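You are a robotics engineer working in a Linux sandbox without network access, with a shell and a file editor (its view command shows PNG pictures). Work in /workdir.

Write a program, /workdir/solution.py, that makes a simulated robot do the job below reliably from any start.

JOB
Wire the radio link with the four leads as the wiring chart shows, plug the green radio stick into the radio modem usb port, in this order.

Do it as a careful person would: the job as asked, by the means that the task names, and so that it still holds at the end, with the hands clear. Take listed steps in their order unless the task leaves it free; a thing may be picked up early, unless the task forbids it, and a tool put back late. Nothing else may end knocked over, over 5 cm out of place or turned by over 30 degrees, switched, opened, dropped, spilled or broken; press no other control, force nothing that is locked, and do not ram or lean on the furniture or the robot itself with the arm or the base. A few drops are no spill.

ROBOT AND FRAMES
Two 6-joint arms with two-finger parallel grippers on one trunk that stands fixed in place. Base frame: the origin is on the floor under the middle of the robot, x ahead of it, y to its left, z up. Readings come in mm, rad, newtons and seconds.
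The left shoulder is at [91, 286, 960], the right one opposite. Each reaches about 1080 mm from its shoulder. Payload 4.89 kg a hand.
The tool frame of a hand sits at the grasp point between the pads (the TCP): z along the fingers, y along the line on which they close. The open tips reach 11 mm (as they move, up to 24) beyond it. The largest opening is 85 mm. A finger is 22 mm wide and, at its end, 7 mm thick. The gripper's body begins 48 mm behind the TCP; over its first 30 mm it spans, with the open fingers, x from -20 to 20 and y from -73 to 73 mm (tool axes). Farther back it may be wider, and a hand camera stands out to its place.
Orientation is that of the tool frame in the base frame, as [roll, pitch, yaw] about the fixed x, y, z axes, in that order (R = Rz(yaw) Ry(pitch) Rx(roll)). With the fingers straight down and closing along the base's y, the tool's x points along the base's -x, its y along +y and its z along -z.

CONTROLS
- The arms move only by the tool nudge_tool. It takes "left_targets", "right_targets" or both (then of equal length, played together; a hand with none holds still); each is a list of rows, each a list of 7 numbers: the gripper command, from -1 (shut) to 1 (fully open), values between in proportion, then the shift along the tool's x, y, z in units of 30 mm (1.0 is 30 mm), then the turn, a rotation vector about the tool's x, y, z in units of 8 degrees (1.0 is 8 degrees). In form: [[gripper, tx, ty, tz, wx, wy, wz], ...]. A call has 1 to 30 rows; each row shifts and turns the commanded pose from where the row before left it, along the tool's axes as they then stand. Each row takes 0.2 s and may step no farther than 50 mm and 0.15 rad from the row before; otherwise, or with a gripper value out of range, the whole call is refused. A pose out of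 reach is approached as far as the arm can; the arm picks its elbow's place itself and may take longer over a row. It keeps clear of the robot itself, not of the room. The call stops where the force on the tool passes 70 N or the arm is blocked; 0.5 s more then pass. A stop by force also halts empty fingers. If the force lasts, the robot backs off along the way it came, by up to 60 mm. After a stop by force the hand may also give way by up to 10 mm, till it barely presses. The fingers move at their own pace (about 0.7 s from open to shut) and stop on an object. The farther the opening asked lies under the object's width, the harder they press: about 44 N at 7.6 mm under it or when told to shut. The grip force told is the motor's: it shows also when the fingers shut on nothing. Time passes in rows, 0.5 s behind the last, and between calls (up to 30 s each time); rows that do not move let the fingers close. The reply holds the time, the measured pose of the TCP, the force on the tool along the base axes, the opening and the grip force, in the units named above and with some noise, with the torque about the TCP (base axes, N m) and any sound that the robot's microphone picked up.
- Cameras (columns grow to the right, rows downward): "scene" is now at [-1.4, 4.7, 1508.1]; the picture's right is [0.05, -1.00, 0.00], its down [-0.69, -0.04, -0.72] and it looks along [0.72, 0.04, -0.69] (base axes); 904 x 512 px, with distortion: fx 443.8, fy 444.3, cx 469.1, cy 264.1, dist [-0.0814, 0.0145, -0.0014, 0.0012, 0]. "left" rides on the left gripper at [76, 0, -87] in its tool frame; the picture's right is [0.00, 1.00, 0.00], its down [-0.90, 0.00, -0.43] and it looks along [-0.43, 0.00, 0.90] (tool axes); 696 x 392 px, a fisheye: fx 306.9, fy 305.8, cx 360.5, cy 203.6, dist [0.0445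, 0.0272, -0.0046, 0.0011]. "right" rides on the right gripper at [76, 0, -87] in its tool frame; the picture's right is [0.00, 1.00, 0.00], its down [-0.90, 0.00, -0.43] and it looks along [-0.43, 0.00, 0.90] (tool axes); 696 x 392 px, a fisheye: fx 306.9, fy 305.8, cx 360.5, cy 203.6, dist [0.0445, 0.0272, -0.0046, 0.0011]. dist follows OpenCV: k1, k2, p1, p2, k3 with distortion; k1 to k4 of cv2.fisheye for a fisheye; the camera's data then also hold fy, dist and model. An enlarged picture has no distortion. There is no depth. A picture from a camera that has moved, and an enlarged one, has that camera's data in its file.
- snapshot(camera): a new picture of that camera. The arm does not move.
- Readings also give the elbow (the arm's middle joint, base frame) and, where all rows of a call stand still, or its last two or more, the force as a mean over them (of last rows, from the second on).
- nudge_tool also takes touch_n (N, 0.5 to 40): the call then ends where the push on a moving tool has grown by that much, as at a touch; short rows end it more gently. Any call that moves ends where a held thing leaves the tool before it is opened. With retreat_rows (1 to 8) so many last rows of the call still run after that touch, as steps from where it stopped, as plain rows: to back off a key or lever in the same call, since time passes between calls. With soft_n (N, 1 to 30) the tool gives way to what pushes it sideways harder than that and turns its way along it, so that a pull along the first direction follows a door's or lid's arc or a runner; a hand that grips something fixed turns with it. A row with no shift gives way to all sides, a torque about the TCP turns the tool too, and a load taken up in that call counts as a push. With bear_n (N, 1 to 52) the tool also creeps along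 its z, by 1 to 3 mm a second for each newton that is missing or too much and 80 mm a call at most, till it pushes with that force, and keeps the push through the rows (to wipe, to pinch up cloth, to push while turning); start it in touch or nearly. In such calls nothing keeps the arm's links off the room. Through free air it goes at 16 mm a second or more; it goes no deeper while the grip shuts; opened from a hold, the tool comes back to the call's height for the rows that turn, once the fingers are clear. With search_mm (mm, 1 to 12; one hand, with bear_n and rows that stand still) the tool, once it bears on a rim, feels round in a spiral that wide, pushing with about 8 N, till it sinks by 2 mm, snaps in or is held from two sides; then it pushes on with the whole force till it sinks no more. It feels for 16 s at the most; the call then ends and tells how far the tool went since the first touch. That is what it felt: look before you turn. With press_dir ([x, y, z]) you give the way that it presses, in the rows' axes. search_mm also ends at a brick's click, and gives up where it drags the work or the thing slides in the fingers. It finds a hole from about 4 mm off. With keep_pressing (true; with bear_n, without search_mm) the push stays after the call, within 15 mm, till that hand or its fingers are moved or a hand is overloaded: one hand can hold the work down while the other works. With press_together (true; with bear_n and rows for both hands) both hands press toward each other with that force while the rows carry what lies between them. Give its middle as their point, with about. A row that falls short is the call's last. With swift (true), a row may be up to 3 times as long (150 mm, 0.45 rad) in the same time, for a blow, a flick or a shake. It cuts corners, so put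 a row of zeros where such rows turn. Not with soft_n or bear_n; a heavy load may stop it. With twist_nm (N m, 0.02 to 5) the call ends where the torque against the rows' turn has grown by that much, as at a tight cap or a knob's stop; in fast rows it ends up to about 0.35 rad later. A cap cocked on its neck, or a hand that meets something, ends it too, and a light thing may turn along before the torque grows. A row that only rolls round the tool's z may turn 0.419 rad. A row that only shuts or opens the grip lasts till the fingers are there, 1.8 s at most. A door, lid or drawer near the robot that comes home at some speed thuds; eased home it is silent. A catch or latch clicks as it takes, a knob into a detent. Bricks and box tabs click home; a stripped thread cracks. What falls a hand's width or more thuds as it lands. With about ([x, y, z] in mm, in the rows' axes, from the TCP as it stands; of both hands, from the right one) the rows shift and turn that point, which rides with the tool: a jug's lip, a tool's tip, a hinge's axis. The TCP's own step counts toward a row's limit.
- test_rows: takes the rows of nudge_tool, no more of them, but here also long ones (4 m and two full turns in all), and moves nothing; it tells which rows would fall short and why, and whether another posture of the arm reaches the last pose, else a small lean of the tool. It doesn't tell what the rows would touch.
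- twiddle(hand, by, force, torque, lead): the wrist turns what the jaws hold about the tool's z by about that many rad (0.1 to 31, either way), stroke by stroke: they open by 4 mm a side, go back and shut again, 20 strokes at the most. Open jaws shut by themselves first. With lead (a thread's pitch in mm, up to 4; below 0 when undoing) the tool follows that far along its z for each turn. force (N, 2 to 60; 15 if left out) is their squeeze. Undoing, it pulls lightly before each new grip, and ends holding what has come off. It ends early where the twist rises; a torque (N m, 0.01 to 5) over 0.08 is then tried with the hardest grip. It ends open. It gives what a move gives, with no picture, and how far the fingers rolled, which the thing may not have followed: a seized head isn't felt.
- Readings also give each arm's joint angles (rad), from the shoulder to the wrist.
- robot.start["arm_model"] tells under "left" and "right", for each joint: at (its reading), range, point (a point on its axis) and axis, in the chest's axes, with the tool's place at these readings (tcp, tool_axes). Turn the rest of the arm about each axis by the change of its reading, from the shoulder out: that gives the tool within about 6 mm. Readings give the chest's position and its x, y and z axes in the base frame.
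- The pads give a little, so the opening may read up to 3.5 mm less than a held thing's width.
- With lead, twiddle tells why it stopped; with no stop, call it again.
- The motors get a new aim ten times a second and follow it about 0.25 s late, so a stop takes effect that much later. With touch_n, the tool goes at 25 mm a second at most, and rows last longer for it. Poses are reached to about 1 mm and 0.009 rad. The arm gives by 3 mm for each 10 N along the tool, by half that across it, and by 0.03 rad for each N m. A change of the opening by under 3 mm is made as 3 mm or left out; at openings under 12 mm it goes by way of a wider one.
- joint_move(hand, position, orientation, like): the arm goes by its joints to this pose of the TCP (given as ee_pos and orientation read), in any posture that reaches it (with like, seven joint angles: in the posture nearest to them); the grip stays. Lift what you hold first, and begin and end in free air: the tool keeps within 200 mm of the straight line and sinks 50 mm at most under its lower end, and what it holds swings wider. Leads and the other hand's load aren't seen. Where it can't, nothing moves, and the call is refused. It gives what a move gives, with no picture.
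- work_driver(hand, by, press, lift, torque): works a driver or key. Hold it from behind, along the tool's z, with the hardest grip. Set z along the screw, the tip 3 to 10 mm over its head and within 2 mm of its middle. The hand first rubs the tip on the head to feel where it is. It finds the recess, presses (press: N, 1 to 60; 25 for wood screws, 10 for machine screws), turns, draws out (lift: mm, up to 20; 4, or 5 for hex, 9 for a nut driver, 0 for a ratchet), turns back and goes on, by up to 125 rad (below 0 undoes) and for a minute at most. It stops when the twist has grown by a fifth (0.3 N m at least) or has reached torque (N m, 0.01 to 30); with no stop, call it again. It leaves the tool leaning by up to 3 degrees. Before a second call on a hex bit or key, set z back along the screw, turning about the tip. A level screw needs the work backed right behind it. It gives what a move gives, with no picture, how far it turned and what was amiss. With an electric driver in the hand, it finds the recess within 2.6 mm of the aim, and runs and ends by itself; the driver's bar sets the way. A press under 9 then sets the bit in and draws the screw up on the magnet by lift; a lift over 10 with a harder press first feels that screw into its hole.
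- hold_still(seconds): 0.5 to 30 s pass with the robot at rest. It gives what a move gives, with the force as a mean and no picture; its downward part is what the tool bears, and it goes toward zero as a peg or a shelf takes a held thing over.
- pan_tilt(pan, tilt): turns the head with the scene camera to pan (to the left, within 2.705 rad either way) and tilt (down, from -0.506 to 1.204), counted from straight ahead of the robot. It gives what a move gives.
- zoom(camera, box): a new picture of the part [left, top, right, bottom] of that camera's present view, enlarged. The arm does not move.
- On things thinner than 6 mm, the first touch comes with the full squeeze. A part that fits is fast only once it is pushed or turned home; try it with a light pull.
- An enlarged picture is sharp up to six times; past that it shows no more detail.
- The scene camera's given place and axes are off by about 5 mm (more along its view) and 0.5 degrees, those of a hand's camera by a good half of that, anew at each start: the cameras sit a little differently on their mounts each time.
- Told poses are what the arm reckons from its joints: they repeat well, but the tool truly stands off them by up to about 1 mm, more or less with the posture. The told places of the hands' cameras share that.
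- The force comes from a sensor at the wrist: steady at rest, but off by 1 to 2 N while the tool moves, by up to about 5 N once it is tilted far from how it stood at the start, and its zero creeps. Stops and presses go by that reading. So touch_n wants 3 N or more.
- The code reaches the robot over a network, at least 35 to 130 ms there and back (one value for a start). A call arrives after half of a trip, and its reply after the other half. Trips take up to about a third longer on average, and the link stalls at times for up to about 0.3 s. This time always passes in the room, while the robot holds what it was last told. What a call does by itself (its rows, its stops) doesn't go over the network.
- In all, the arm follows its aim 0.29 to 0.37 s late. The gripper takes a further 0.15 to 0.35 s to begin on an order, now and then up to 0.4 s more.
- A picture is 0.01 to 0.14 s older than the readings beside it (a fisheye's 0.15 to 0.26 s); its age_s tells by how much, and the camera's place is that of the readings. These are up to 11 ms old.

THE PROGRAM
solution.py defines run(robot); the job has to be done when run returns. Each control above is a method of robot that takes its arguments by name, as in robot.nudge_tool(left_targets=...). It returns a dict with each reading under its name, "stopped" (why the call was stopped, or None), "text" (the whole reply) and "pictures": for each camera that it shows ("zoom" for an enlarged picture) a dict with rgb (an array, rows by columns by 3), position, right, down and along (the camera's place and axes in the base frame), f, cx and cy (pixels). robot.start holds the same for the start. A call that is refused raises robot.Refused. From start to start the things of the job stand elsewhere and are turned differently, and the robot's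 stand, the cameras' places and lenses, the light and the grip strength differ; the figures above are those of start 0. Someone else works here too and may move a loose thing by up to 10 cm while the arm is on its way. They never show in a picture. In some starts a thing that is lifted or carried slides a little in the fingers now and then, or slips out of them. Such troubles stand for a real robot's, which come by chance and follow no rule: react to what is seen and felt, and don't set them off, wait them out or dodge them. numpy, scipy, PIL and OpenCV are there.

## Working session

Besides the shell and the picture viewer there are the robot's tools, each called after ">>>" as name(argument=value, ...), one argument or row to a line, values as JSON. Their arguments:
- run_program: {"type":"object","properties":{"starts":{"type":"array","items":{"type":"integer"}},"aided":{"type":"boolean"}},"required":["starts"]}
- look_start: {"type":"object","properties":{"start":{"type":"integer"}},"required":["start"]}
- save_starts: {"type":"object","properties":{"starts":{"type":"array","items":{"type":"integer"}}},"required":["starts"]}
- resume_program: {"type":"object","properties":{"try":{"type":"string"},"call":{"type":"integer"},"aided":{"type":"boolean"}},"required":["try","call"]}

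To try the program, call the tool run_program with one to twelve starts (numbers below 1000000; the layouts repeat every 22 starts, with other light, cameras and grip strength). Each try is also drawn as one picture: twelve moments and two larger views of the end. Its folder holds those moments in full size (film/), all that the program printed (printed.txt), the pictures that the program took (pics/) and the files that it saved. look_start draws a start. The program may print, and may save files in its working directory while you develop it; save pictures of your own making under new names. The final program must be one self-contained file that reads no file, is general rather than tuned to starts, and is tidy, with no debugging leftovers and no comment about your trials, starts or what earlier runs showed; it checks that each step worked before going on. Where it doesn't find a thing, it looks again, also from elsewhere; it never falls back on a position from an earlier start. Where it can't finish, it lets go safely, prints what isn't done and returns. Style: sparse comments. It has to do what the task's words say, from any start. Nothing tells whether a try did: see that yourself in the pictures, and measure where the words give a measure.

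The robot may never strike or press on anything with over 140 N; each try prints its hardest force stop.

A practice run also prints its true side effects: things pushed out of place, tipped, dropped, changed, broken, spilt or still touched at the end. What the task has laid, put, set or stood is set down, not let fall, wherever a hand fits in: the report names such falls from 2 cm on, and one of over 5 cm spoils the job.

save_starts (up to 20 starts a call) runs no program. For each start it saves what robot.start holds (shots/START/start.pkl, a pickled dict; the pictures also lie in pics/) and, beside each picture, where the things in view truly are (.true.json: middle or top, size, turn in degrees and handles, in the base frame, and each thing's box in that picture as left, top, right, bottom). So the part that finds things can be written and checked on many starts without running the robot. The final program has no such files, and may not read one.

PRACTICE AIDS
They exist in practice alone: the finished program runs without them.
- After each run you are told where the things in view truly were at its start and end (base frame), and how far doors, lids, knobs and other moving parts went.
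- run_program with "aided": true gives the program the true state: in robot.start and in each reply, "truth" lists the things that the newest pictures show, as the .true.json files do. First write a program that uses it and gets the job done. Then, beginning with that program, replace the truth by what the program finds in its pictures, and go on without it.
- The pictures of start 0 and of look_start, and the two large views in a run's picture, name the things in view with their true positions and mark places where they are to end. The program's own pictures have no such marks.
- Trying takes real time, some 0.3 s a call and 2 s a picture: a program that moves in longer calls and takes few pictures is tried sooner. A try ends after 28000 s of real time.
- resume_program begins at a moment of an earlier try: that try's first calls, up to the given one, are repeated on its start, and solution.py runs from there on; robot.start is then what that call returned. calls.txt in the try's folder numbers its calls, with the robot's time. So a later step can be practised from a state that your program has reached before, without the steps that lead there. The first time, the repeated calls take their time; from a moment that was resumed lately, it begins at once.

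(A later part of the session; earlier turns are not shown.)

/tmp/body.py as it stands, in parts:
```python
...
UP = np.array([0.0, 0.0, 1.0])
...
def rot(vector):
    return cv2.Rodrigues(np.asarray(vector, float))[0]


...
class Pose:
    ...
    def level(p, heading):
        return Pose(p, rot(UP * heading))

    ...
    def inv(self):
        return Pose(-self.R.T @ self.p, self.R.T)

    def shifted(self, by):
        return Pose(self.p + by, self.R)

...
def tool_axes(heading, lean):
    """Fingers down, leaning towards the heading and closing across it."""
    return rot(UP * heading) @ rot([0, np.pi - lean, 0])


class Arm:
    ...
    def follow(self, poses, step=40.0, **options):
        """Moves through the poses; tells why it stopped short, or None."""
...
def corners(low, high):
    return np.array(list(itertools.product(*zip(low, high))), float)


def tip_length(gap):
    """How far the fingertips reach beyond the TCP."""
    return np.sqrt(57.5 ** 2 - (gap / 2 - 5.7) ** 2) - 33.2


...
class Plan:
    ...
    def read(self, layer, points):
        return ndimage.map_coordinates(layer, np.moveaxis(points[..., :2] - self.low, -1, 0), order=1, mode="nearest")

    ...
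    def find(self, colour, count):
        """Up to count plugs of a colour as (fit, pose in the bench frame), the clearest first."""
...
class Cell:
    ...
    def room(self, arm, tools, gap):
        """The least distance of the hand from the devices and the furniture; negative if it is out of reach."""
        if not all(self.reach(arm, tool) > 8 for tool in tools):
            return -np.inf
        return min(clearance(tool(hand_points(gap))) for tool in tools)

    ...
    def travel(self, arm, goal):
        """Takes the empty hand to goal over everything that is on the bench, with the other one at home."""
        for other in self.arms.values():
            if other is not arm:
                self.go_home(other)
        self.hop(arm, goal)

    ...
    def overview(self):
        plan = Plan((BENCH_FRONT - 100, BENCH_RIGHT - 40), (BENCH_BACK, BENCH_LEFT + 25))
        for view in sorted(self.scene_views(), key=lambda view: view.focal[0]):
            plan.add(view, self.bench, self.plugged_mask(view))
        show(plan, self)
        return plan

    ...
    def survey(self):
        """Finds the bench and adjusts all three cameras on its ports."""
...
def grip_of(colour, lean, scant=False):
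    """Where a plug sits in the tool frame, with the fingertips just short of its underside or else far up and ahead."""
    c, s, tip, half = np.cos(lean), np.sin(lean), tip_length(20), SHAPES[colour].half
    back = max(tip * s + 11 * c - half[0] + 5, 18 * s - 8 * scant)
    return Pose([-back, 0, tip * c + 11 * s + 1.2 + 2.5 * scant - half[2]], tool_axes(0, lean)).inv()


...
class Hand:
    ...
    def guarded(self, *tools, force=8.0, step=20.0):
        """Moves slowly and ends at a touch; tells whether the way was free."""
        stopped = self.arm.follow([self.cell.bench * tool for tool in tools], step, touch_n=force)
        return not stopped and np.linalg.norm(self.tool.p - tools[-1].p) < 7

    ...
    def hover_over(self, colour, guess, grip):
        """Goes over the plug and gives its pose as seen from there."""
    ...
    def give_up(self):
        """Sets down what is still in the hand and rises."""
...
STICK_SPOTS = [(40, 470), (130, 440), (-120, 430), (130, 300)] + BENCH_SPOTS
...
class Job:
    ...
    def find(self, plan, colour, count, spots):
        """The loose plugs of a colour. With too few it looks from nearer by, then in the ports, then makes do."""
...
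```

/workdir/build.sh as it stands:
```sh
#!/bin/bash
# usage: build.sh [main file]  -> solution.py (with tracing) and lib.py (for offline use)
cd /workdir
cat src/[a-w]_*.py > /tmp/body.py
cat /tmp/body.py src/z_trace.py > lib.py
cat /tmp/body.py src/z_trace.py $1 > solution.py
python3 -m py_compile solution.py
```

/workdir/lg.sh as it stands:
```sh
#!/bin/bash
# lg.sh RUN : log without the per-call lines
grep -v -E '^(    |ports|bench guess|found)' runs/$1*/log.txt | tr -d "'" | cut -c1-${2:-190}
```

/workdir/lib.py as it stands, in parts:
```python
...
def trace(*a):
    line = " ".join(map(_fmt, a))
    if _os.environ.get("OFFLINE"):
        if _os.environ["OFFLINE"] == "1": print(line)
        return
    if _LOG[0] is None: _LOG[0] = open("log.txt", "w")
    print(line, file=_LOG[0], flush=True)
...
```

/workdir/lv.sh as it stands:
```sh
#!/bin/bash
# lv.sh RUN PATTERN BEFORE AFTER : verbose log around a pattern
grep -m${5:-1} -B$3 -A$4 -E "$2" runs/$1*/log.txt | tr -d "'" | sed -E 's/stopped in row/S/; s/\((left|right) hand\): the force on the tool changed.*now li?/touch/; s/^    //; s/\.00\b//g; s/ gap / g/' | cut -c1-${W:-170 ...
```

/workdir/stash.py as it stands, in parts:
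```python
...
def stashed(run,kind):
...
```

```bash
cd /workdir && ./lg.sh 030_start57 | grep -n -m1 -A70 "taking green" | cut -c1-150
```

```text
208:taking green USB 8.27 left [16.0 0.0] False 32
209-fit green 0.93 [1.0 1.5 -1.6] [-0.1 -1.1 -1.9]
210-staged 21.40 0.10
211-shut 0.00 29.90
212-TROUBLE the fingers did not close cleanly on the green plug
213-overview 21
214-taking green USB 1.63 left [16.0 9.2] False 32
215-shoving [75.0 494.0] -10.00 6.33 [9.2 -5.7 -17.2 -5.6 0.0]
216-fit green 0.87 [0.8 0.6 -0.4] [0.9 -1.7 -1.4]
217-taking green USB -6.21 left [8.0 9.2] False 32
218-shoving [59.2 501.4] -11.39 7.33 [4.6 -5.7 -17.2 -7.2 0.0]
219-fit green 0.66 [-7.1 3.1 -0.5] [-0.9 -1.2 1.9]
220-TROUBLE the green plug is not where it was seen
221-overview 22
222-taking green USB -10.37 left [16.0 9.2] False 32
223-shoving [55.0 506.0] -10.00 6.68 [4.6 -5.7 -17.2 -7.2 0.0]
224-fit green 0.73 [-2.2 -0.7 -0.0] [-0.2 -1.2 0.4]
225-taking green USB -15.82 left [8.0 0.0] True 32
226-shoving [35.9 512.9] -9.60 5.29 [0.0 -5.7 -17.2 -8.4 0.0]
227-fit green 0.63 [-7.6 3.3 -0.6] [-1.4 -2.3 1.9]
228-TROUBLE the green plug is not where it was seen
229-overview 23
230-taking green USB -16.37 left [8.0 9.2] True 32
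231-shoving [32.0 517.0] -10.00
232-TROUBLE no hand can get at the green plug
233-overview 24
234-taking green USB -16.37 left [8.0 9.2] True 32
235-shoving [31.0 517.0] -10.00
236-TROUBLE no hand can get at the green plug
237-overview 25
238-taking green USB -16.37 left [8.0 9.2] True 32
239-shoving [31.0 517.0] -10.00
240-TROUBLE no hand can get at the green plug
241-overview 26
242-taking green USB -16.37 left [8.0 9.2] True 32
243-shoving [31.0 517.0] -10.00
244-TROUBLE no hand can get at the green plug
245-overview 27
246-taking green USB -16.37 left [8.0 9.2] True 32
247-shoving [32.0 517.0] -10.00
248-TROUBLE no hand can get at the green plug
249-overview 28
250-taking green USB -16.37 left [8.0 9.2] True 32
251-shoving [31.0 517.0] -10.00
252-TROUBLE no hand can get at the green plug
253-overview 29
254-taking green USB -16.37 left [8.0 9.2] True 32
255-shoving [31.0 517.0] -10.00
256-TROUBLE no hand can get at the green plug
257-overview 30
258-taking green USB -16.37 left [8.0 9.2] True 32
259-shoving [31.0 517.0] -10.00
260-TROUBLE no hand can get at the green plug
261-overview 31
262-taking green USB -16.37 left [8.0 9.2] True 32
263-shoving [31.0 517.0] -10.00
264-TROUBLE no hand can get at the green plug
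265-overview 32
266-taking green USB -16.37 left [8.0 9.2] True 32
267-shoving [31.0 517.0] -10.00
268-TROUBLE no hand can get at the green plug
269-overview 33
270-taking green USB -16.37 left [8.0 9.2] True 32
271-shoving [31.0 517.0] -10.00
272-TROUBLE no hand can get at the green plug
273-overview 34
274-taking green USB -16.37 left [8.0 9.2] True 32
275-shoving [31.0 517.0] -10.00
276-TROUBLE no hand can get at the green plug
277-overview 35
```

```bash
cd /workdir && W=150 ./lv.sh 030_start43 "taking red" 0 48; grep -E "^bench " runs/030_start43/log.txt | tail -1; grep -E "^pushed" runs/030_start43/log.txt | head -16
```

```text
taking red TRIG 8.09 right [16.0 0.0] False 28
right 17 t 626.60 [772.9 -104.9 812.2] F [-1.3 -1.0 3.4] g26.90 
fit red 1 [1.7 0.2 -0.2] [0.1 5.2 0.0]
right 1 t 627.70 [773.8 -105.4 788.5] F [-0.5 -1.1 2.7] g26.90 
right 1 t 628.60 [773.6 -104.0 790.2] F [-1.1 -0.4 2.6] g26.90 
right 2 t 630.20 [773.9 -105.0 766.9] F [-0.9 -1.0 3.1] g26.90 
right 1 t 631.40 [773.9 -105.0 766.9] F [-0.8 -0.7 3.2] g22.10 
right 1 t 632.60 [773.9 -105.0 766.9] F [-0.9 -0.6 2.8] g18 
staged 18 0.20
right 1 t 634 [773.9 -105.0 766.9] F [-0.8 -0.6 2.9] g16.10 
shut 16.10 35.30
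fit red 1 [1.4 -0.0 -0.1] [0.0 5.5 -0.2]
right 11 t 639.90 [843.2 -113.6 810.6] F [-1.3 -1.1 2.7] g16.10 
fit red 1 [0.2 0.2 0.1] [0.0 -0.0 -0.3]
slide 0.17 [0.2 0.0 0.1] [0.0 -0.0 0.0]
right 1 t 641.40 [853.7 -114.2 798.9] F [-1.3 -1.1 2.0] g16.10 
fit red 1 [-0.1 -0.0 0.1] [0.0 -0.2 -0.1]
slide 0.05 [-0.1 0.0 0.1] [0.0 -0.2 0.0]
right 1 t 642.40 [857.5 -114.2 798.9] F [-1.5 -0.2 2.7] g16.10 
right 1 t 643.30 [856.4 -112.0 800.7] F [-1.4 -0.6 2.5] g16.10 
right 5 t 645 [864.6 -112.0 801.5] F [-8.6 -1.3 5.7] g16.10 
pushed 15 False False [-8.2 0.4 2.0]
right 5 t 646.70 [869.0 -111.7 800.9] F [-40.2 -5.0 9.6] g16.10 
pushed 46 False False [-4.2 0.6 1.3]
right 5 t 648.70 [847.6 -113.2 801.9] F [-0.8 -0.6 2.2] g16.10 
fit red 1 [-0.9 0.2 0.2] [-0.0 -2.3 -0.3]
slide 0.50 [-0.9 0.0 0.2] [0.0 -2.3 0.0]
right 1 t 649.90 [852.8 -114.6 801.4] F [-1.4 -0.8 2.4] g16.10 
fit red 1 [-1.0 0.1 -0.1] [0.0 -2.2 -0.2]
slide 0.62 [-1.0 0.0 -0.1] [0.0 -2.2 0.0]
right 1 t 651 [857.0 -114.0 801.8] F [-1.2 -0.9 3.1] g16.10 
right 1 t 651.90 [857.1 -113.1 800.5] F [-1.4 -1.2 3.1] g16.10 
right 5 t 663 [868.9 -112.8 800.1] F [-2.9 0.5 2.7] g16.10 S 5 (right hand): it sank and bears again, or is held from two sides; the commanded pose is
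pushed 15 True False [-3.7 -0.1 0.7]
right 5 t 664.70 [871.4 -112.5 799.5] F [-38.7 -4.3 6.5] g16.10 
pushed 46 False False [-1.8 0.1 -0.1]
right 5 t 666.80 [847.3 -113.8 800.7] F [-0.9 -0.9 2.4] g16.10 
fit red 1 [-2.3 0.2 -0.2] [0.0 -4.6 -0.0]
slide 1.48 [-2.3 0.0 -0.2] [0.0 -4.6 0.0]
right 1 t 668 [857.1 -114.1 801.9] F [-1.6 -1.4 1.8] g16.10 
fit red 1 [-0.3 0.2 0.2] [0.0 0.1 -0.1]
slide 0.04 [-0.3 0.0 0.2] [0.0 0.1 0.0]
right 1 t 669 [861.0 -114.1 800.8] F [-0.7 -0.9 2.3] g16.10 
right 1 t 669.90 [860.5 -111.9 799.5] F [-1.5 -1.6 2.7] g16.10 
right 5 t 671.60 [868.1 -112.2 800.5] F [-9.2 -2.5 5.0] g16.10 
pushed 15 False False [-7.9 0.3 0.8]
right 5 t 673.30 [872.4 -112.2 800.1] F [-39.6 -4.3 8.2] g16.10 
pushed 46 False False [-4.0 0.2 0.3]
right 5 t 675.30 [851.0 -114.4 801.5] F [-1.1 -0.5 2.6] g16.10 
bench [894.1 -0.1 740.4] -0.08 [-2.8 -0.4 -6.7 2.6 -0.3 0.2] [-0.6 -1.9 -6.0 -5.0 -4.1 3.0] [-1.9 4.4 4.3 -2.4 6.5 -2.4]
pushed 15.00 False False [-4.1 -0.7 -0.0]
pushed 46.00 False True [2.0 -0.5 0.0]
pushed 15.00 False False [-4.2 -0.8 0.1]
pushed 46.00 False True [2.0 -0.8 -0.0]
pushed 15.00 False False [-4.1 -0.8 0.3]
pushed 46.00 False True [2.5 -1.1 0.0]
pushed 15.00 False False [-3.7 -0.1 0.0]
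pushed 46.00 False True [2.8 -0.6 0.3]
pushed 15.00 False False [-5.4 -0.3 -0.1]
pushed 46.00 False True [0.9 -0.5 0.1]
pushed 15.00 False False [-6.1 0.4 0.4]
pushed 46.00 False True [0.9 0.6 0.4]
pushed 15.00 False False [-8.2 0.4 2.0]
pushed 46.00 False False [-4.2 0.6 1.3]
pushed 15.00 True False [-3.7 -0.1 0.7]
pushed 46.00 False False [-1.8 0.1 -0.1]
```

```bash
cd /workdir && for r in runs/030_* runs/024_*; do echo -n "$(basename $r) "; grep -E "^(pushed|taking)" $r/log.txt | awk '/^taking/{printf " |%s:", $3} /^pushed/{printf " %s%s%s", ($2=="15.00"?"l":"F"), ($3=="True"?"s":""), ($4=="True"?"+":"-"); if ($4=="True") printf "(%s %s", $6,$7}' | tr -d ']' | cut -c1-330; echo; done
```

```text
030_start43  |24V: |24V: l- F+(-0.5 0.0 |DC: |DC: l- F+(-0.8 -0.0 |LAN: |LAN: l- F+(-1.1 0.0 |2: |2: l- F+(-0.6 0.3 |3: l- F+(-0.5 0.1 |NET: l- F+(0.6 0.4 |TRIG: l- F- ls- F- l- F- |TRIG: l- ls- F- ls- F- l- F- |TRIG: l- F- ls- F- l- F- |TRIG: l- ls- F- ls- F- l- F- |TRIG: l- F- ls- F- l- ls- F- |TRIG: l- F- ls- F- l- F- |TRIG: l- ls- F- ls

030_start45  |24V: |24V: l- F+(-0.0 0.1 |DC: |DC: l- F+(-0.3 -0.3 |LAN: l- F+(-0.1 0.7 |2: l- F+(0.2 0.3 |3: l- F+(0.6 0.5 |NET: l- F+(-0.3 0.6 |TRIG: l- F+(0.3 0.0 |IN: l- F+(0.1 -0.4 |USB: l- F+(-0.0 -0.4

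030_start48  |24V: |24V: l- F+(0.1 0.2 |DC: |DC: l- F+(-0.1 -0.2 |LAN: |LAN: l- F+(-0.5 0.1 |2: l- F+(0.2 0.2 |3: l- F+(0.3 0.4 |NET: l- F+(0.8 -0.0 |TRIG: l- F+(0.6 -0.2 |IN: l- F+(0.7 -0.4 |USB: l- F+(-0.4 -0.1

030_start49  |24V: |24V: l- F+(-0.7 -0.1 |DC: |DC: l- F+(-1.0 -0.2 |LAN: l- F+(-1.0 0.1 |2: |2: l- F+(-0.8 0.3 |3: |3: l- F+(-0.6 0.4 |NET: l- F+(0.1 0.4 |TRIG: l- F+(0.1 -0.2 |IN: l- F+(0.2 0.4 |USB: l- F+(-0.7 -0.0

030_start53  |24V: |24V: l- F+(0.2 -1.3 |DC: l- F+(0.1 0.2 |LAN: l- F+(0.1 0.3 |2: l- F+(0.2 0.4 |3: l- F+(0.3 0.5 |NET: |NET: l- F+(0.0 0.2 |TRIG: l- F+(0.0 0.1 |IN: l- F+(0.3 0.2 |USB: |USB: |USB: |USB: |USB: |USB: |USB: l- F+(0.1 0.6

030_start54  |24V: |24V: l- F+(-0.6 0.1 |DC: l- F+(-0.7 0.1 |LAN: |LAN: l- F+(-1.0 0.4 |2: l- F+(-0.6 0.1 |3: l- F+(-0.2 0.7 |NET: l- F+(0.6 0.2 |TRIG: l- F+(0.3 -0.1 |IN: l- F+(0.3 -0.1 |USB: |USB: l- F+(-0.7 0.4

030_start56  |24V: |24V: l- F+(-0.4 0.4 |DC: |DC: l- F+(-0.6 0.2 |LAN: l- F+(-0.9 0.7 |2: l- F+(-0.6 0.6 |3: l- F+(-0.6 0.6 |NET: l- F+(0.0 0.4 |TRIG: l- F+(-0.4 0.5 |IN: l- F+(-0.3 0.7 |USB: l- F+(-0.9 1.1

030_start57  |24V: |24V: l- F+(-0.1 -0.4 |DC: l- F+(-0.2 -0.4 |LAN: l- F+(-0.3 -0.1 |2: |2: l- F+(-0.0 0.3 |3: l- F+(-0.2 0.3 |NET: l- F+(0.2 0.3 |TRIG: l- F+(0.1 -0.1 |IN: l- F+(0.2 0.0 |USB: |USB: |USB: |USB: |USB: |USB: |USB: |USB: |USB: |USB: |USB: |USB: |USB: |USB: |USB: |USB: |USB:

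030_start60  |24V: |24V: l- F+(0.1 -0.3 |DC: |DC: l- F+(-0.2 -0.6 |LAN: |LAN: l- F+(-0.4 -0.1 |2: |2: l- F+(-0.1 0.0 |3: l- F+(0.1 0.4 |NET: l- F+(0.2 -0.0 |TRIG: l- F+(-0.2 0.1 |IN: l- F+(-0.2 0.1 |USB: |USB: |USB: |USB: l- F+(-0.3 0.0

030_start61  |24V: |24V: l- F+(-0.8 0.3 |DC: l- F+(-1.0 0.3 |LAN: |LAN: l- F+(-0.8 0.1 |2: l- F+(-0.8 0.5 |3: l- F+(-0.4 0.6 |NET: l- F+(0.8 0.4 |TRIG: |TRIG: l- F+(0.8 0.3 |IN: l- F+(0.8 0.4 |USB: |USB: l- F+(-0.9 0.3

030_start62  |24V: |24V: l- F+(0.6 0.2 |DC: |DC: l- F+(0.2 -0.1 |LAN: l- F+(0.5 0.0 |2: l- F+(0.3 0.2 |3: |3: l- F+(0.6 0.5 |NET: l- F+(0.1 0.4 |TRIG: l- F+(0.5 -0.3 |IN: l- F+(0.5 -0.3 |USB: l- F+(0.2 0.1

030_start64  |24V: |24V: l- F+(-0.0 0.3 |DC: |DC: l- F+(0.0 0.5 |LAN: l- F+(-0.0 0.6 |2: l- F+(0.6 0.6 |3: |3: l- F+(0.7 0.8 |NET: l- F+(-0.1 0.8 |TRIG: l- F+(-0.0 0.1 |IN: |IN: l- F+(0.0 0.2 |USB: |USB: |USB: |USB: |USB: |USB: l- F+(0.2 0.4

024_start23  |24V: |24V: l- F+(-0.4 0.3 |DC: |DC: l- F+(-0.9 -0.0 |LAN: l- F+(-0.6 0.4 |2: |2: l- F+(-0.2 0.7 |3: |3: l- F+(-0.2 0.5 |NET: l- F+(-0.4 0.2 |TRIG: l- F+(-0.5 -0.1 |IN: |IN: l- F+(-0.4 -0.2 |USB: l- F+(-0.7 1.0

024_start24  |24V: l- F+(-0.4 -0.4 |DC: l- F+(-0.8 -0.4 |LAN: l- F+(-0.6 -0.1 |2: l- F+(-0.6 0.0 |3: l- F+(-0.3 0.1 |NET: l- F+(0.4 0.3 |TRIG: l- F+(0.5 -0.2 |IN: |IN: l- F+(0.6 -0.1 |USB: |USB: |USB: |USB: l- F+(-0.3 -0.2

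024_start25  |24V: |24V: l- F+(-0.8 -0.1 |DC: l- F+(-0.9 -0.1 |LAN: l- F+(-0.5 0.3 |2: l- F+(-0.5 0.4 |3: l- F+(-0.7 0.2 |NET: l- F+(-0.0 0.0 |TRIG: l- F+(-0.3 -0.1 |IN: l- F+(-0.4 0.0 |USB: |USB: l- F- ls- F+(-1.5 1.4

024_start28  |24V: |24V: l- F+(-0.8 -0.2 |DC: |DC: l- F+(-0.7 -0.1 |LAN: l- F+(-0.9 -0.1 |2: |2: l- F+(-0.3 0.3 |3: l- F+(-0.6 0.2 |NET: l- F+(0.7 0.4 |TRIG: l- F+(0.5 -0.1 |IN: |IN: l- F+(0.6 -0.4 |USB: l- F+(-0.7 -0.1

024_start30  |24V: |24V: l- F+(0.1 -0.1 |DC: |DC: l- F+(-0.0 -0.1 |LAN: |LAN: l- F+(-0.3 -0.6 |2: |2: l- F+(0.4 0.3 |3: |3: l- F+(0.1 0.2 |NET: l- F+(0.6 0.3 |TRIG: |TRIG: l- F+(0.7 -0.1 |IN: l- F+(0.4 -0.2 |USB: l- F+(-0.2 0.1

024_start32 
024_start34  |24V: l- F+(0.3 0.0 |DC: |DC: l- F+(0.0 0.3 |LAN: l- F+(-0.1 0.4 |2: l- F+(0.3 0.6 |3: l- F+(0.2 0.4 |NET: l- F+(1.0 0.8 |TRIG: |TRIG: l- F+(0.7 0.5 |IN: l- F+(0.7 0.2 |USB: |USB: l- F+(-0.2 0.5

024_start35 
024_start36  |24V: |24V: l- F+(0.2 0.1 |DC: |DC: l- F+(0.2 -0.4 |LAN: l- F+(-0.2 0.3 |2: |2: l- F+(0.1 0.4 |3: |3: l- F+(0.2 0.2 |NET: l- F+(0.2 0.0 |TRIG: l- F+(0.2 0.0 |IN: l- F+(0.1 0.0 |USB: l- F+(-0.1 -0.3

024_start38  |USB: |USB: |USB: |USB: |24V: |24V: l- F+(-0.7 -0.2 |DC: |DC: l- F+(-0.8 -0.0 |LAN: l- F+(-0.4 -0.2 |2: l- F+(-0.6 0.1 |3: l- F+(-0.6 0.2 |NET: l- F+(0.5 -0.1 |TRIG: l- F+(0.6 -0.1 |IN: l- F+(0.4 -0.3 |USB: l- F+(-1.0 0.1

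024_start39 
024_start41  |24V: |24V: l- F+(0.1 0.3 |DC: l- F+(-0.0 0.2 |LAN: |LAN: l- F+(-0.1 0.6 |2: |2: l- F+(0.2 0.5 |3: l- F+(0.2 0.8 |NET: l- F+(0.5 0.6 |TRIG: l- F+(-0.2 0.4 |IN: l- F+(0.1 0.0 |USB: l- F+(-0.4 0.6
```

```bash
cd /workdir && cat stash.py mont.py; grep -n -E "^(fit|cord|taking|pushed|TROUBLE)" runs/030_start43/log.txt | grep -E "fit|cord" | awk '{print NR-1, $0}' | grep -m14 "fit red" | cut -c1-100
```

```text
import os,sys,json,pickle,glob; os.environ.setdefault('OFFLINE','0')
from lib import *
from mont import mont
def un(a): return Pose(a[1],a[2]) if isinstance(a,tuple) and len(a)==3 and isinstance(a[0],str) and a[0]=='Pose' else a
def stashed(run,kind):
    run=glob.glob(f'runs/{run}*')[0]; js=[(f,json.load(open(f))) for f in sorted(glob.glob(run+'/pics/*.json')) if 'true' not in f]
    out=[]; f=open(run+'/stash.pkl','rb'); k=0
    while True:
        try: kd,vd,rest=pickle.load(f)
        except EOFError: break
        v=View.__new__(View); v.__dict__.update({a:un(b) for a,b in vd.items()})
        while not (np.allclose(js[k][1]['position'],v.told.p,atol=0.06) and abs(js[k][1]['f']-v.focal[0])<0.1 and abs(js[k][1]['cx']-v.centre[0])<0.1): k+=1
        if kd==kind:
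            v.file=js[k][0][:-4]+'png'; v.rgb=cv2.imread(v.file)[...,::-1].copy(); out.append((v,*map(un,rest)))
    return out
def overlay(v,colour,pose,hid):
    im=v.rgb[...,::-1].copy(); im[hid>0]=im[hid>0]//2+[60,0,60]
    pts,nr,bl,sc=contour(v,colour,pose,hid)
    for u in v.project(pose(pts)): cv2.circle(im,(int(u[0]),int(u[1])),1,(0,255,255),-1)
    return im
if __name__=='__main__':
    fits=stashed(sys.argv[1],'fit'); ims=[]; labs=[]
    for i in map(int,sys.argv[2:]):
        v,colour,guess,spread,shifts,gap=fits[i]; hid=hand_mask(v,gap); least=0.8*len(contour(v,colour,guess,hid)[0])
        res=[fit_plug(v,colour,guess.varied(np.array(s,float)),spread,hid,least) for s in shifts]
        p,sh=max(res,key=lambda r:r[1]); d=guess.inv()*p
        print(i,v.file[-12:],colour,[round(float(r[1]),2) for r in res],d.p.round(1),np.degrees(rotvec(d.R)).round(1))
        ims.append(overlay(v,colour,p,hid)[150:600,125:575]); labs.append(f'{i} {sh:.2f}')
    mont(ims,min(len(ims),3),'v/a.png',labs,500)
import cv2,numpy as np,sys,glob
def mont(ims,cols,out,labels=None,w=None):
    w=w or ims[0].shape[1]; h=int(round(w*ims[0].shape[0]/ims[0].shape[1]))
    o=[]
    for i,im in enumerate(ims):
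        s=min(w/im.shape[1],h/im.shape[0]); t=cv2.resize(im,None,fx=s,fy=s,interpolation=cv2.INTER_AREA if s<1 else cv2.INTER_CUBIC)[:h,:w]
        if t.ndim==2: t=cv2.cvtColor(t,cv2.COLOR_GRAY2BGR)
        c=np.zeros((h,w,3),np.uint8); c[:t.shape[0],:t.shape[1]]=t
        if labels: cv2.putText(c,str(labels[i]),(4,16),0,0.5,(255,0,255),1)
        o.append(c)
    while len(o)%cols: o.append(o[0]*0)
    cv2.imwrite(out,np.vstack([np.hstack(o[i:i+cols]) for i in range(0,len(o),cols)]))
if __name__=='__main__':
    run=glob.glob(f'runs/{sys.argv[1]}*')[0]; cols=int(sys.argv[2]); w=int(sys.argv[3])
    fs=[f for n in sys.argv[4:] for f in sorted(glob.glob(f'{run}/pics/{int(n):03d}_*.png'))]
    mont([cv2.imread(f) for f in fs],cols,'v/a.png',[f.split('/')[-1][:-4] for f in fs],w)
35 396:fit red 1.00 [1.7 0.2 -0.2] [0.1 5.2 0.0]
36 405:fit red 1.00 [1.4 -0.0 -0.1] [0.0 5.5 -0.2]
37 407:fit red 1.00 [0.2 0.2 0.1] [0.0 -0.0 -0.3]
38 410:fit red 1.00 [-0.1 -0.0 0.1] [0.0 -0.2 -0.1]
39 419:fit red 1.00 [-0.9 0.2 0.2] [-0.0 -2.3 -0.3]
40 422:fit red 1.00 [-1.0 0.1 -0.1] [0.0 -2.2 -0.2]
41 431:fit red 1.00 [-2.3 0.2 -0.2] [0.0 -4.6 -0.0]
42 434:fit red 1.00 [-0.3 0.2 0.2] [0.0 0.1 -0.1]
43 449:fit red 0.12 [-1.8 2.8 -0.3] [-0.1 0.1 -0.1]
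44 458:fit red 0.85 [-0.1 -0.1 -0.6] [1.0 2.5 5.0]
45 467:fit red 0.92 [2.3 0.1 0.2] [0.0 7.7 -0.1]
46 469:fit red 1.00 [0.1 0.1 -0.1] [-0.1 -0.3 -0.2]
47 472:fit red 1.00 [0.3 0.0 -0.2] [-0.0 -0.4 -0.1]
48 483:fit red 1.00 [-0.3 0.0 -0.1] [-0.0 -0.6 -0.1]
```

```bash
cd /workdir && for r in runs/030_* runs/024_*; do echo "$(basename $r)"; grep -E "^(pushed|taking|fit|shut)" $r/log.txt | awk '/^taking/{c=$2; p=$3} c=="red" && /^shut/{getline; printf "   %s hov %s inhand %s ", p, h, $8} c=="red" && /^fit/{h=$8} c=="red" && /^pushed/{printf " %s%s", $5, ($4=="True"?"+\n":"")}' | cut -c1-200 | head -3; done 2>&1 | head -80
```

```text
030_start43
   TRIG hov 5.2 inhand 5.5  [-8.2 [-4.2 [-3.7 [-1.8 [-7.9 [-4.0   TRIG hov 2.5 inhand 7.7  [-11.9 [-7.5 [-6.8 [-6.0 [-5.1 [-6.5 [-3.2   TRIG hov 5.3 inhand 8.8  [-8.0 [-6.2 [-6.4 [-5.8 [-7.6 [-5.2   T
030_start45
   TRIG hov 0.6 inhand -0.0  [-5.6 [1.3+
   IN hov 0.9 inhand 0.5  [-5.1 [1.7+
030_start48
   TRIG hov 0.5 inhand -0.3  [-4.4 [1.9+
   IN hov 0.7 inhand 0.3  [-4.5 [1.7+
030_start49
   TRIG hov 0.9 inhand -0.3  [-5.7 [1.6+
   IN hov 0.8 inhand 0.0  [-5.7 [1.6+
030_start53
   TRIG hov 0.6 inhand 0.5  [-7.4 [1.7+
   IN hov 1.1 inhand 0.6  [-5.5 [2.7+
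030_start54
   TRIG hov 0.6 inhand 0.4  [-5.5 [1.3+
   IN hov 0.7 inhand 0.2  [-5.8 [1.2+
030_start56
   TRIG hov 1.0 inhand 0.2  [-5.8 [0.9+
   IN hov 1.0 inhand 0.9  [-5.7 [0.5+
030_start57
   TRIG hov 0.3 inhand -0.1  [-4.4 [2.8+
   IN hov 0.8 inhand -0.3  [-5.7 [1.6+
030_start60
   TRIG hov 0.7 inhand 0.0  [-5.9 [1.2+
   IN hov 0.8 inhand -0.1  [-6.3 [1.3+
030_start61
   TRIG hov 0.5 inhand 0.4  [-5.2 [0.9+
   IN hov 0.6 inhand 0.2  [-5.3 [1.4+
030_start62
   TRIG hov 1.0 inhand -0.2  [-4.4 [2.0+
   IN hov 0.9 inhand 0.7  [-5.2 [2.0+
030_start64
   TRIG hov 0.9 inhand -0.4  [-5.0 [1.7+
   IN hov 0.6 inhand -0.1  [-4.9 [2.0+
024_start23
   TRIG hov 0.4 inhand 0.2  [-4.9 [0.9+
   IN hov 0.5 inhand 0.3  [-5.0 [1.0+
024_start24
   TRIG hov 0.7 inhand 0.4  [-6.4 [1.5+
   IN hov 0.7 inhand False    IN hov 0.6 inhand 0.2  [-6.9 [1.1+
024_start25
   TRIG hov 1.1 inhand 0.6  [-6.9 [1.2+
   IN hov 1.1 inhand 0.1  [-6.4 [0.6+
024_start28
   TRIG hov 1.0 inhand 0.0  [-5.9 [0.8+
   IN hov 0.6 inhand 0.0  [-6.7 [0.0+
024_start30
   TRIG hov 0.7 inhand 0.4  [-6.0 [1.3+
   IN hov 0.5 inhand -0.0  [-5.7 [1.7+
024_start32
024_start34
   TRIG hov 0.8 inhand 0.1  [-9.0 [0.7+
   IN hov 1.2 inhand 0.2  [-7.6 [0.8+
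024_start35
024_start36
   TRIG hov 0.6 inhand 0.2  [-5.2 [1.8+
   IN hov 1.2 inhand 0.3  [-5.9 [0.6+
024_start38
   TRIG hov 0.8 inhand -0.2  [-5.3 [1.7+
   IN hov 1.0 inhand 0.5  [-5.9 [0.8+
024_start39
024_start41
   TRIG hov 0.5 inhand 0.7  [-7.3 [0.1+
   IN hov 0.7 inhand -0.1  [-6.8 [-0.3+
```

```bash
cd /workdir && python3 - <<'EOF'
from stash import *
fits=stashed('030_start43','fit')
idx=[i for i,f in enumerate(fits) if f[1]=='red']
print(idx[:12])
EOF
python3 stash.py 030_start43 $(python3 -c "
from stash import *
fits=stashed('030_start43','fit')
idx=[i for i,f in enumerate(fits) if f[1]=='red']
print(*[idx[k] for k in (0,1,3,5,9,10)])")
```

```text
Traceback (most recent call last):
  File "<stdin>", line 2, in <module>
  File "/workdir/stash.py", line 12, in stashed
    while not (np.allclose(js[k][1]['position'],v.told.p,atol=0.06) and abs(js[k][1]['f']-v.focal[0])<0.1 and abs(js[k][1]['cx']-v.centre[0])<0.1): k+=1
                           ~~^^^
IndexError: list index out of range
Traceback (most recent call last):
  File "<string>", line 3, in <module>
    fits=stashed('030_start43','fit')
  File "/workdir/stash.py", line 12, in stashed
    while not (np.allclose(js[k][1]['position'],v.told.p,atol=0.06) and abs(js[k][1]['f']-v.focal[0])<0.1 and abs(js[k][1]['cx']-v.centre[0])<0.1): k+=1
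                           ~~^^^
IndexError: list index out of range
Traceback (most recent call last):
  File "/workdir/stash.py", line 22, in <module>
    fits=stashed(sys.argv[1],'fit'); ims=[]; labs=[]
  File "/workdir/stash.py", line 12, in stashed
    while not (np.allclose(js[k][1]['position'],v.told.p,atol=0.06) and abs(js[k][1]['f']-v.focal[0])<0.1 and abs(js[k][1]['cx']-v.centre[0])<0.1): k+=1
                           ~~^^^
IndexError: list index out of range
```

View /workdir/v/a.png

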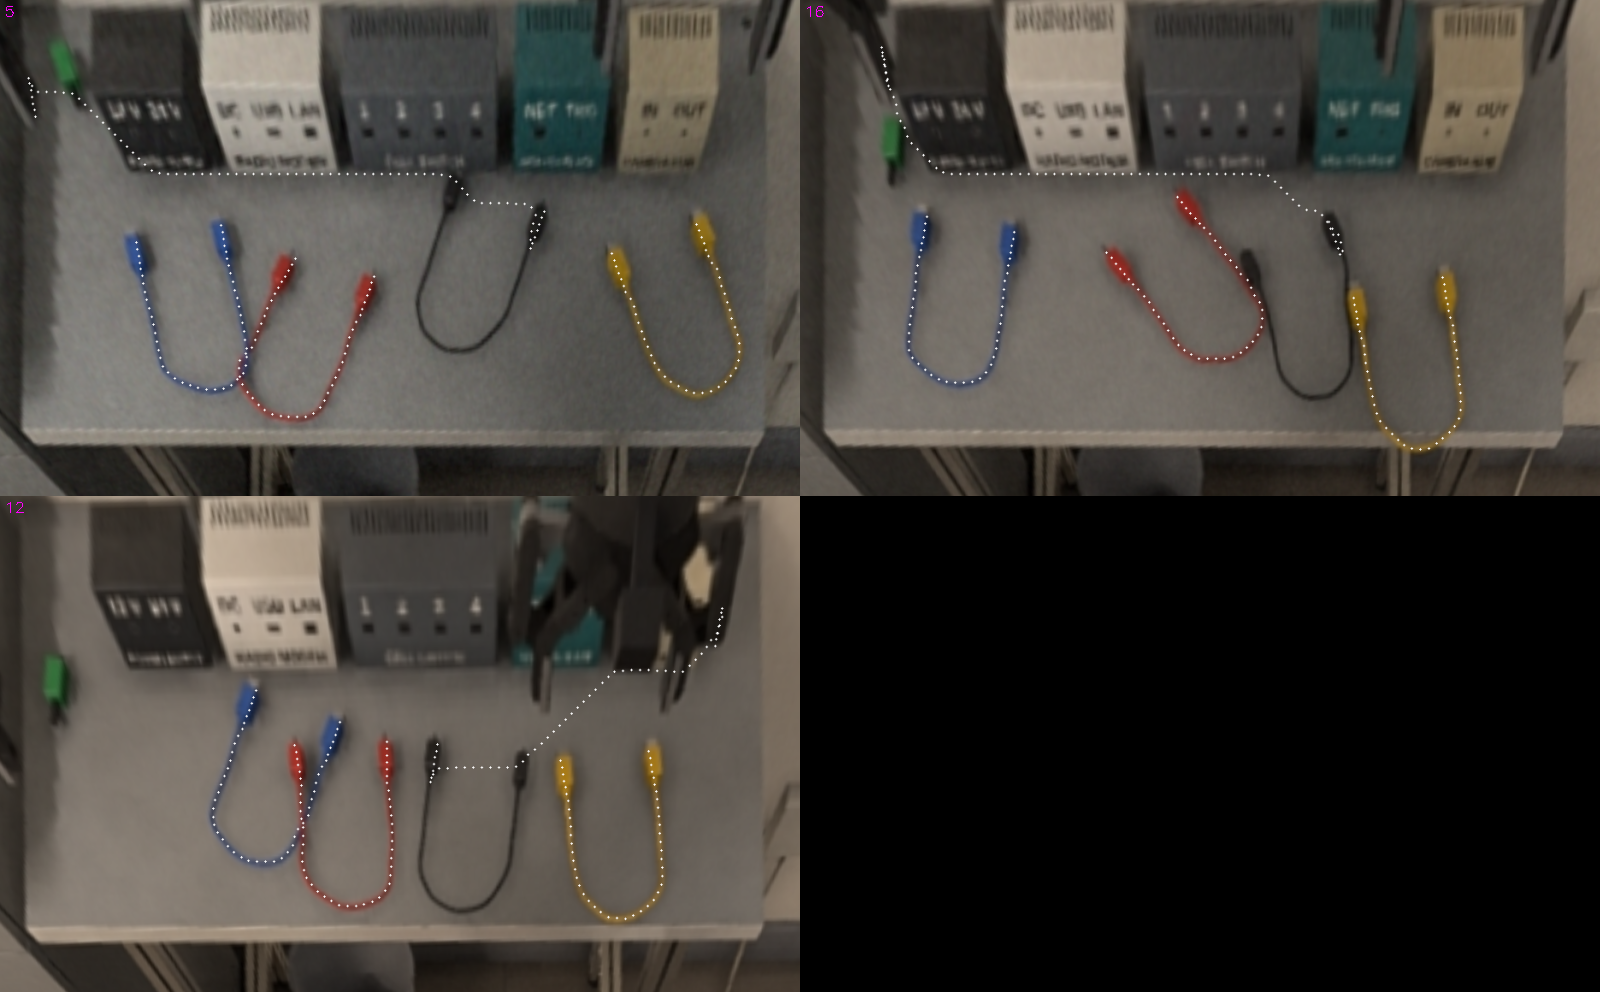

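```bash
cd /workdir && ls runs/030_start43/pics | wc -l && python3 - <<'EOF'
s=open('stash.py').read()
s=s.replace("        while not (np","        while k<len(js) and not (np").replace("        if kd==kind:","        if k>=len(js): break\n        if kd==kind:")
open('stash.py','w').write(s)
EOF
python3 stash.py 030_start43 $(python3 -c "
from stash import *
fits=stashed('030_start43','fit')
idx=[i for i,f in enumerate(fits) if f[1]=='red']
print(*[idx[k] for k in (0,1,3,5,9,10)])")
```

```text
584
28 327_zoom.png red [1.0, 1.0, 1.0, 0.99, 1.0, 0.19, 0.2, 0.76, 0.78, 0.57, 0.76, 0.71, 0.21, 0.19] [ 1.7  0.2 -0.2] [0.1 5.2 0. ]
29 334_zoom.png red [1.0] [ 1.4 -0.  -0.1] [ 0.   5.5 -0.2]
31 338_zoom.png red [1.0] [-0.1 -0.   0.1] [ 0.  -0.2 -0.1]
33 346_zoom.png red [1.0] [-1.   0.1 -0.1] [ 0.  -2.2 -0.2]
37 374_zoom.png red [0.85, 0.87, 0.83, 0.8, 0.79, 0.19, 0.21, 0.72, 0.68, 0.73, 0.72, 0.71, 0.17, 0.26] [ 0.  -0.1 -0.6] [1.1 2.9 5. ]
38 382_zoom.png red [0.92] [2.3 0.1 0.2] [ 0.   7.7 -0.1]
```

View /workdir/v/a.png

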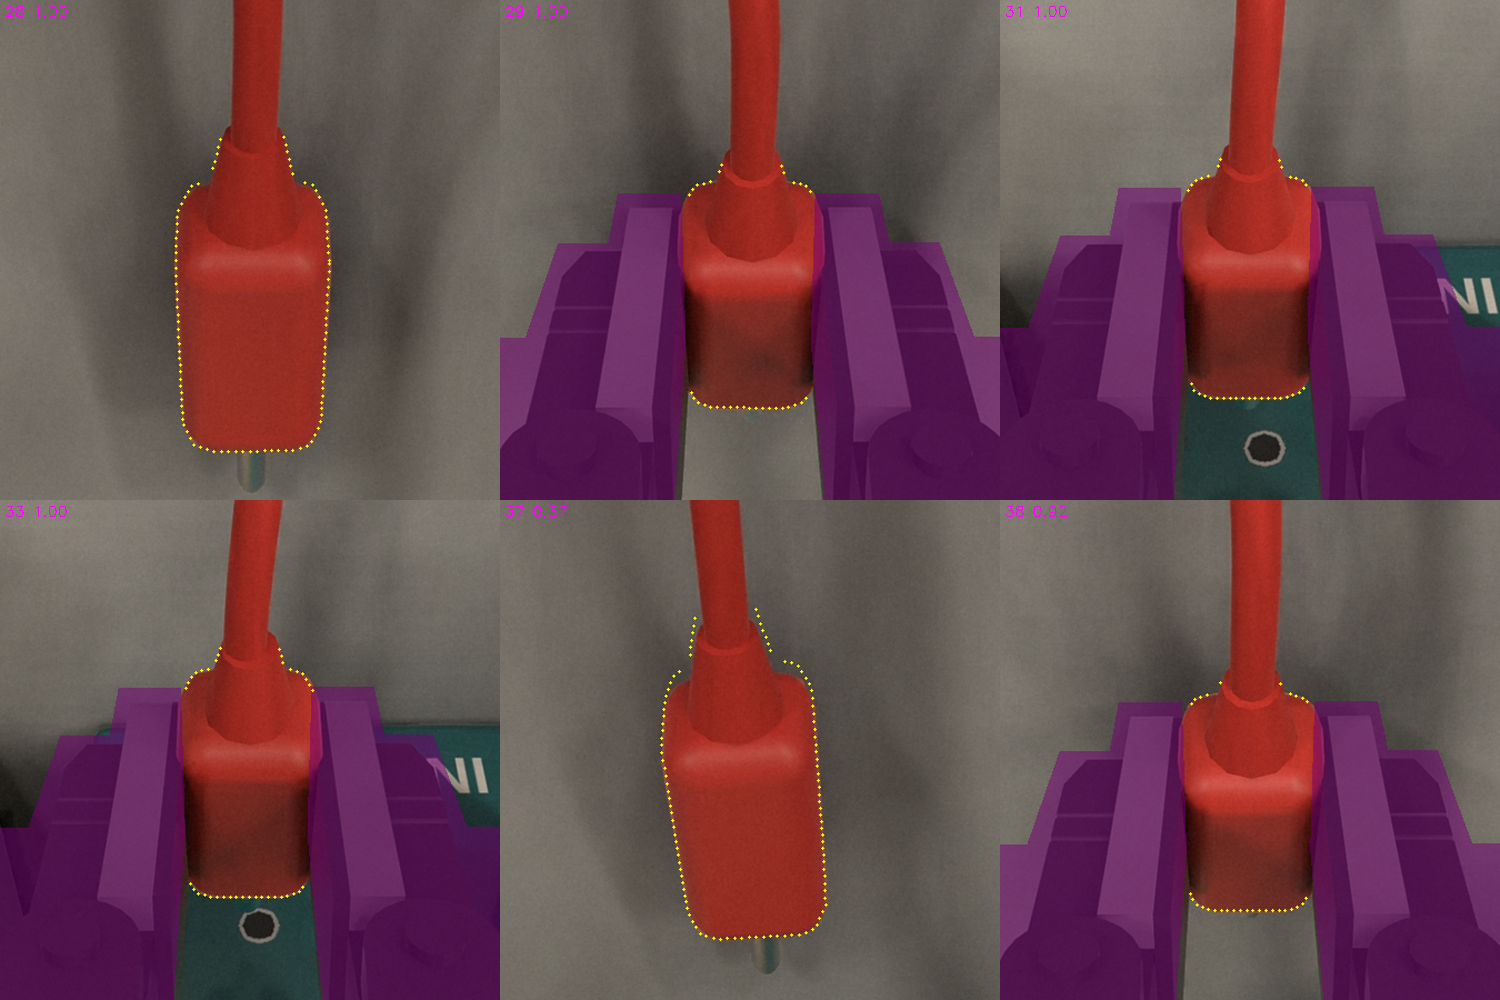

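```bash
cd /workdir && ls runs | sed 's/_start.*//' | uniq -c | tr '\n' ' '; echo; ls runs/016*/ | head -20; for r in runs/01[5-9]*; do echo $r $(grep -l -i -E "drag|slide_out|nudge_out" $r/*.py 2>/dev/null) $(grep -c . $r/log.txt); done; cat src/x_stick.py; cat t_stick3.py | head -40
```

```text
      1 003       1 004       1 005       4 006       4 007       1 008       2 009       1 010       2 011       1 012       1 013       4 014       2 015       1 016       6 017       1 018       4 019       8 020       2 021       1 022       1 023      12 024       1 025       1 026       1 027       1 028       1 029      12 030 
calls.txt
film
film.png
hand.pkl
log.txt
pics
printed.txt
solution.py
runs/015_start18 runs/015_start18/solution.py 6
runs/015_start20 runs/015_start20/solution.py 6
runs/016_start7 runs/016_start7/solution.py 33
runs/017_start1 runs/017_start1/solution.py 61
runs/017_start10 runs/017_start10/solution.py 64
runs/017_start15 runs/017_start15/solution.py 77
runs/017_start20 runs/017_start20/solution.py 114
runs/017_start21 runs/017_start21/solution.py 77
runs/017_start9 runs/017_start9/solution.py 67
runs/018_start20 runs/018_start20/solution.py 9
runs/019_start15 runs/019_start15/solution.py 100
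runs/019_start16 runs/019_start16/solution.py 178
runs/019_start20 runs/019_start20/solution.py 127
runs/019_start9 runs/019_start9/solution.py 102

def run(robot):
    job = Job(robot)
    job.cell.survey()
    for _ in range(3):
        try:
            job.stick_step()
            break
        except Trouble as t:
            trace("TROUBLE", t); print(t)
            for hand in job.hands: hand.give_up()
    job.cell.overview()
from t_stick import *
log=[]
lib.trace=lambda *a: log.append(" ".join(map(lib._fmt,a)))
Hand.plug_in=lambda *a: None; Hand.shove=lambda s,c,p,g,st: p.shifted(p.R@st*0.83); Hand.inspect=lambda *a: True; Hand.hover_over=lambda s,c,p,g: p
for k,(a,s,h) in list(STICKS.items())+[(9,(79,448,-40)),(9,(70,440,-25)),(9,(70,425,5)),(15,(60,425,8))]:
    job=make(k); log.clear(); t=time.time()
    try: job.plug_in('green',Pose.level([a,s,8],np.radians(h)),'USB',np.zeros((0,3)))
    except Trouble as e: log.append(str(e))
    print(k,round(time.time()-t,1),' | '.join(l.replace('shoving ','').replace('taking green USB left','T') for l in log))
```

```bash
cd /workdir && cat > src/x_drag.py <<'EOF'

def run(robot):
    job = Job(robot); cell = job.cell; cell.survey()
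    plug = job.find(cell.overview(), "green", 1, STICK_SPOTS)[0]
    hand = job.hands[0]; arm = hand.arm
    def see(plug):
        arm.opening = 32
        return hand.hover_over("green", plug, grip_of("green", 0.28))
    plug = see(plug)
    for force, move, turn, yaw, lean, tilt in ((3.5, (-30, -10), 0, 0, 0, 0), (7, (0, -25), 0, -1.57, 0, 0), (7, (30, 20), 0.3, 0, 0.3, 0),
                                               (4, (-30, 0), 0, -1.57, 0.4, 0.1), (12, (0, -15), 0.3, -1.57, 0.2, -0.15), (5, (-30, 10), 0, 0.6, 0.45, 0.15)):
        try:
            axes = rot([0, -lean, 0]) @ rot([-tilt, 0, 0]) @ tool_axes(yaw, 0)
            tips = corners((-11, -7.5, tip_length(0)), (11, 7.5, tip_length(0))) @ axes.T
            low = tips[tips[:, 2] < tips[:, 2].min() + 0.8]
            tool = plug * Pose(np.array([0, 0, 8]) - [*low.mean(0)[:2], tips[:, 2].min()], axes)
            end = Pose(tool.p + [*move, 0], rot(UP * turn) @ tool.R)
            trace("room", cell.room(arm, [tool, end], 0))
            if cell.room(arm, [tool, end], 0) < 1: continue
            arm.opening = 0
            cell.travel(arm, tool.shifted(UP * 30)); cell.move(arm, tool.shifted(UP * 8))
            f0 = arm.force
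            hand.guarded(tool.shifted(UP * -6), force=force, step=4)
            t0 = hand.tool; f1 = arm.force
            aim = cell.bench.inv() * arm.aim
            arm.follow([cell.bench * Pose(aim.p + [*move, -0.5], rot(UP * turn) @ aim.R)], 8, touch_n=15)
            t1 = hand.tool; f2 = arm.force
            cell.move(arm, t1.shifted(UP * 30))
            before = plug
            try: plug = see(Pose.level(plug.p + (t1.p - t0.p) * [1, 1, 0], plug.heading + turn / 2))
            except Trouble: plug = see(before)
            print("drag", force, (yaw, lean, tilt), "touch", round(t0.p[2] - tool.p[2], 1), (f1 - f0).round(), (f2 - f0).round(), "hand", (t1.p - t0.p).round(), round(np.degrees(turn)),
                  "stick", (plug.p - before.p).round()[:2], round(np.degrees(plug.heading - before.heading)))
        except Trouble as t:
            print(t); hand.give_up()
EOF
./build.sh src/x_drag.py
```

```text
(no output)
```

>>> run_program(
  starts=[7],
)

```text
start 7: the program ran to its end; ended at 119 s after 68 calls; force stops 0; side effects: none; picture: runs/031_start7/film.png
truly, at the start (base frame, mm): blue network lead middle [719.0, 354.0, 743.0]; blue network plug middle [815.0, 423.0, 747.0], turned -81.0 degrees; blue network plug middle [832.0, 320.0, 747.0], turned -81.0 degrees; red trigger lead middle [716.0, 227.0, 743.0]; red trigger plug middle [831.0, 259.0, 747.0], turned -100.0 degrees; red trigger plug middle [812.0, 156.0, 747.0], turned -100.0 degrees; black power lead middle [701.0, 38.0, 743.0]; black power plug middle [818.0, 47.0, 747.0], turned -112.0 degrees; black power plug middle [779.0, -50.0, 747.0], turned -112.0 degrees; yellow network lead middle [690.0, -214.0, 743.0]; yellow network plug middle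 [765.0, -122.0, 747.0], turned -65.0 degrees; yellow network plug middle [809.0, -217.0, 747.0], turned -65.0 degrees; green radio stick middle [876.0, 482.0, 748.0], turned -96.0 degrees; yellow cleaning cloth middle [819.0, 708.0, 851.0], its own corners [[948.0, 849.0, 851.0], [688.0, 839.0, 851.0], [695.0, 576.0, 851.0], [954.0, 586.0, 852.0]], 100% lying open
truly, at the end (base frame, mm): blue network lead middle [719.0, 354.0, 743.0]; blue network plug middle [815.0, 423.0, 747.0], turned -81.0 degrees; blue network plug middle [832.0, 320.0, 747.0], turned -81.0 degrees; red trigger lead middle [716.0, 227.0, 743.0]; red trigger plug middle [831.0, 259.0, 747.0], turned -100.0 degrees; red trigger plug middle [812.0, 156.0, 747.0], turned -100.0 degrees; black power lead middle [701.0, 38.0, 743.0]; black power plug middle [818.0, 47.0, 747.0], turned -112.0 degrees; black power plug middle [779.0, -50.0, 747.0], turned -112.0 degrees; yellow network lead middle [690.0, -214.0, 743.0]; yellow network plug middle [765.0, -122.0, 747.0], turned -65.0 degrees; yellow network plug middle [809.0, -217.0, 747.0], turned -65.0 degrees; green radio stick middle [876.0, 482.0, 748.0], turned -98.0 degrees; radio modem usb port middle [901.0, 227.0, 780.0], turned -90.0 degrees; yellow cleaning cloth middle [819.0, 708.0, 851.0], its own corners [[948.0, 849.0, 851.0], [688.0, 839.0, 851.0], [695.0, 576.0, 851.0], [954.0, 586.0, 852.0]], 100% lying open; used battery box middle [1035.0, 680.0, 900.0], turned 180.0 degrees
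drag 3.5 (0, 0, 0) touch -0.4 [-1. -1.  1.] [ 2. -1.  3.] hand [-30. -10.   0.] 0 stick [ 0. -0.] -1
drag 7 (-1.57, 0, 0) touch -0.6 [-0. -0.  1.] [-2. -1.  3.] hand [ -1. -26.   0.] 0 stick [-0. -0.] 0
drag 7 (0, 0.3, 0) touch -0.5 [ 1. -0.  1.] [ 1. -1. -0.] hand [30. 20. -1.] 17 stick [0. 0.] -1
drag 12 (-1.57, 0.2, -0.15) touch -1.6 [-3.  0.  9.] [-4.  3.  9.] hand [  1. -14.   0.] 17 stick [-0.  1.] 0
```

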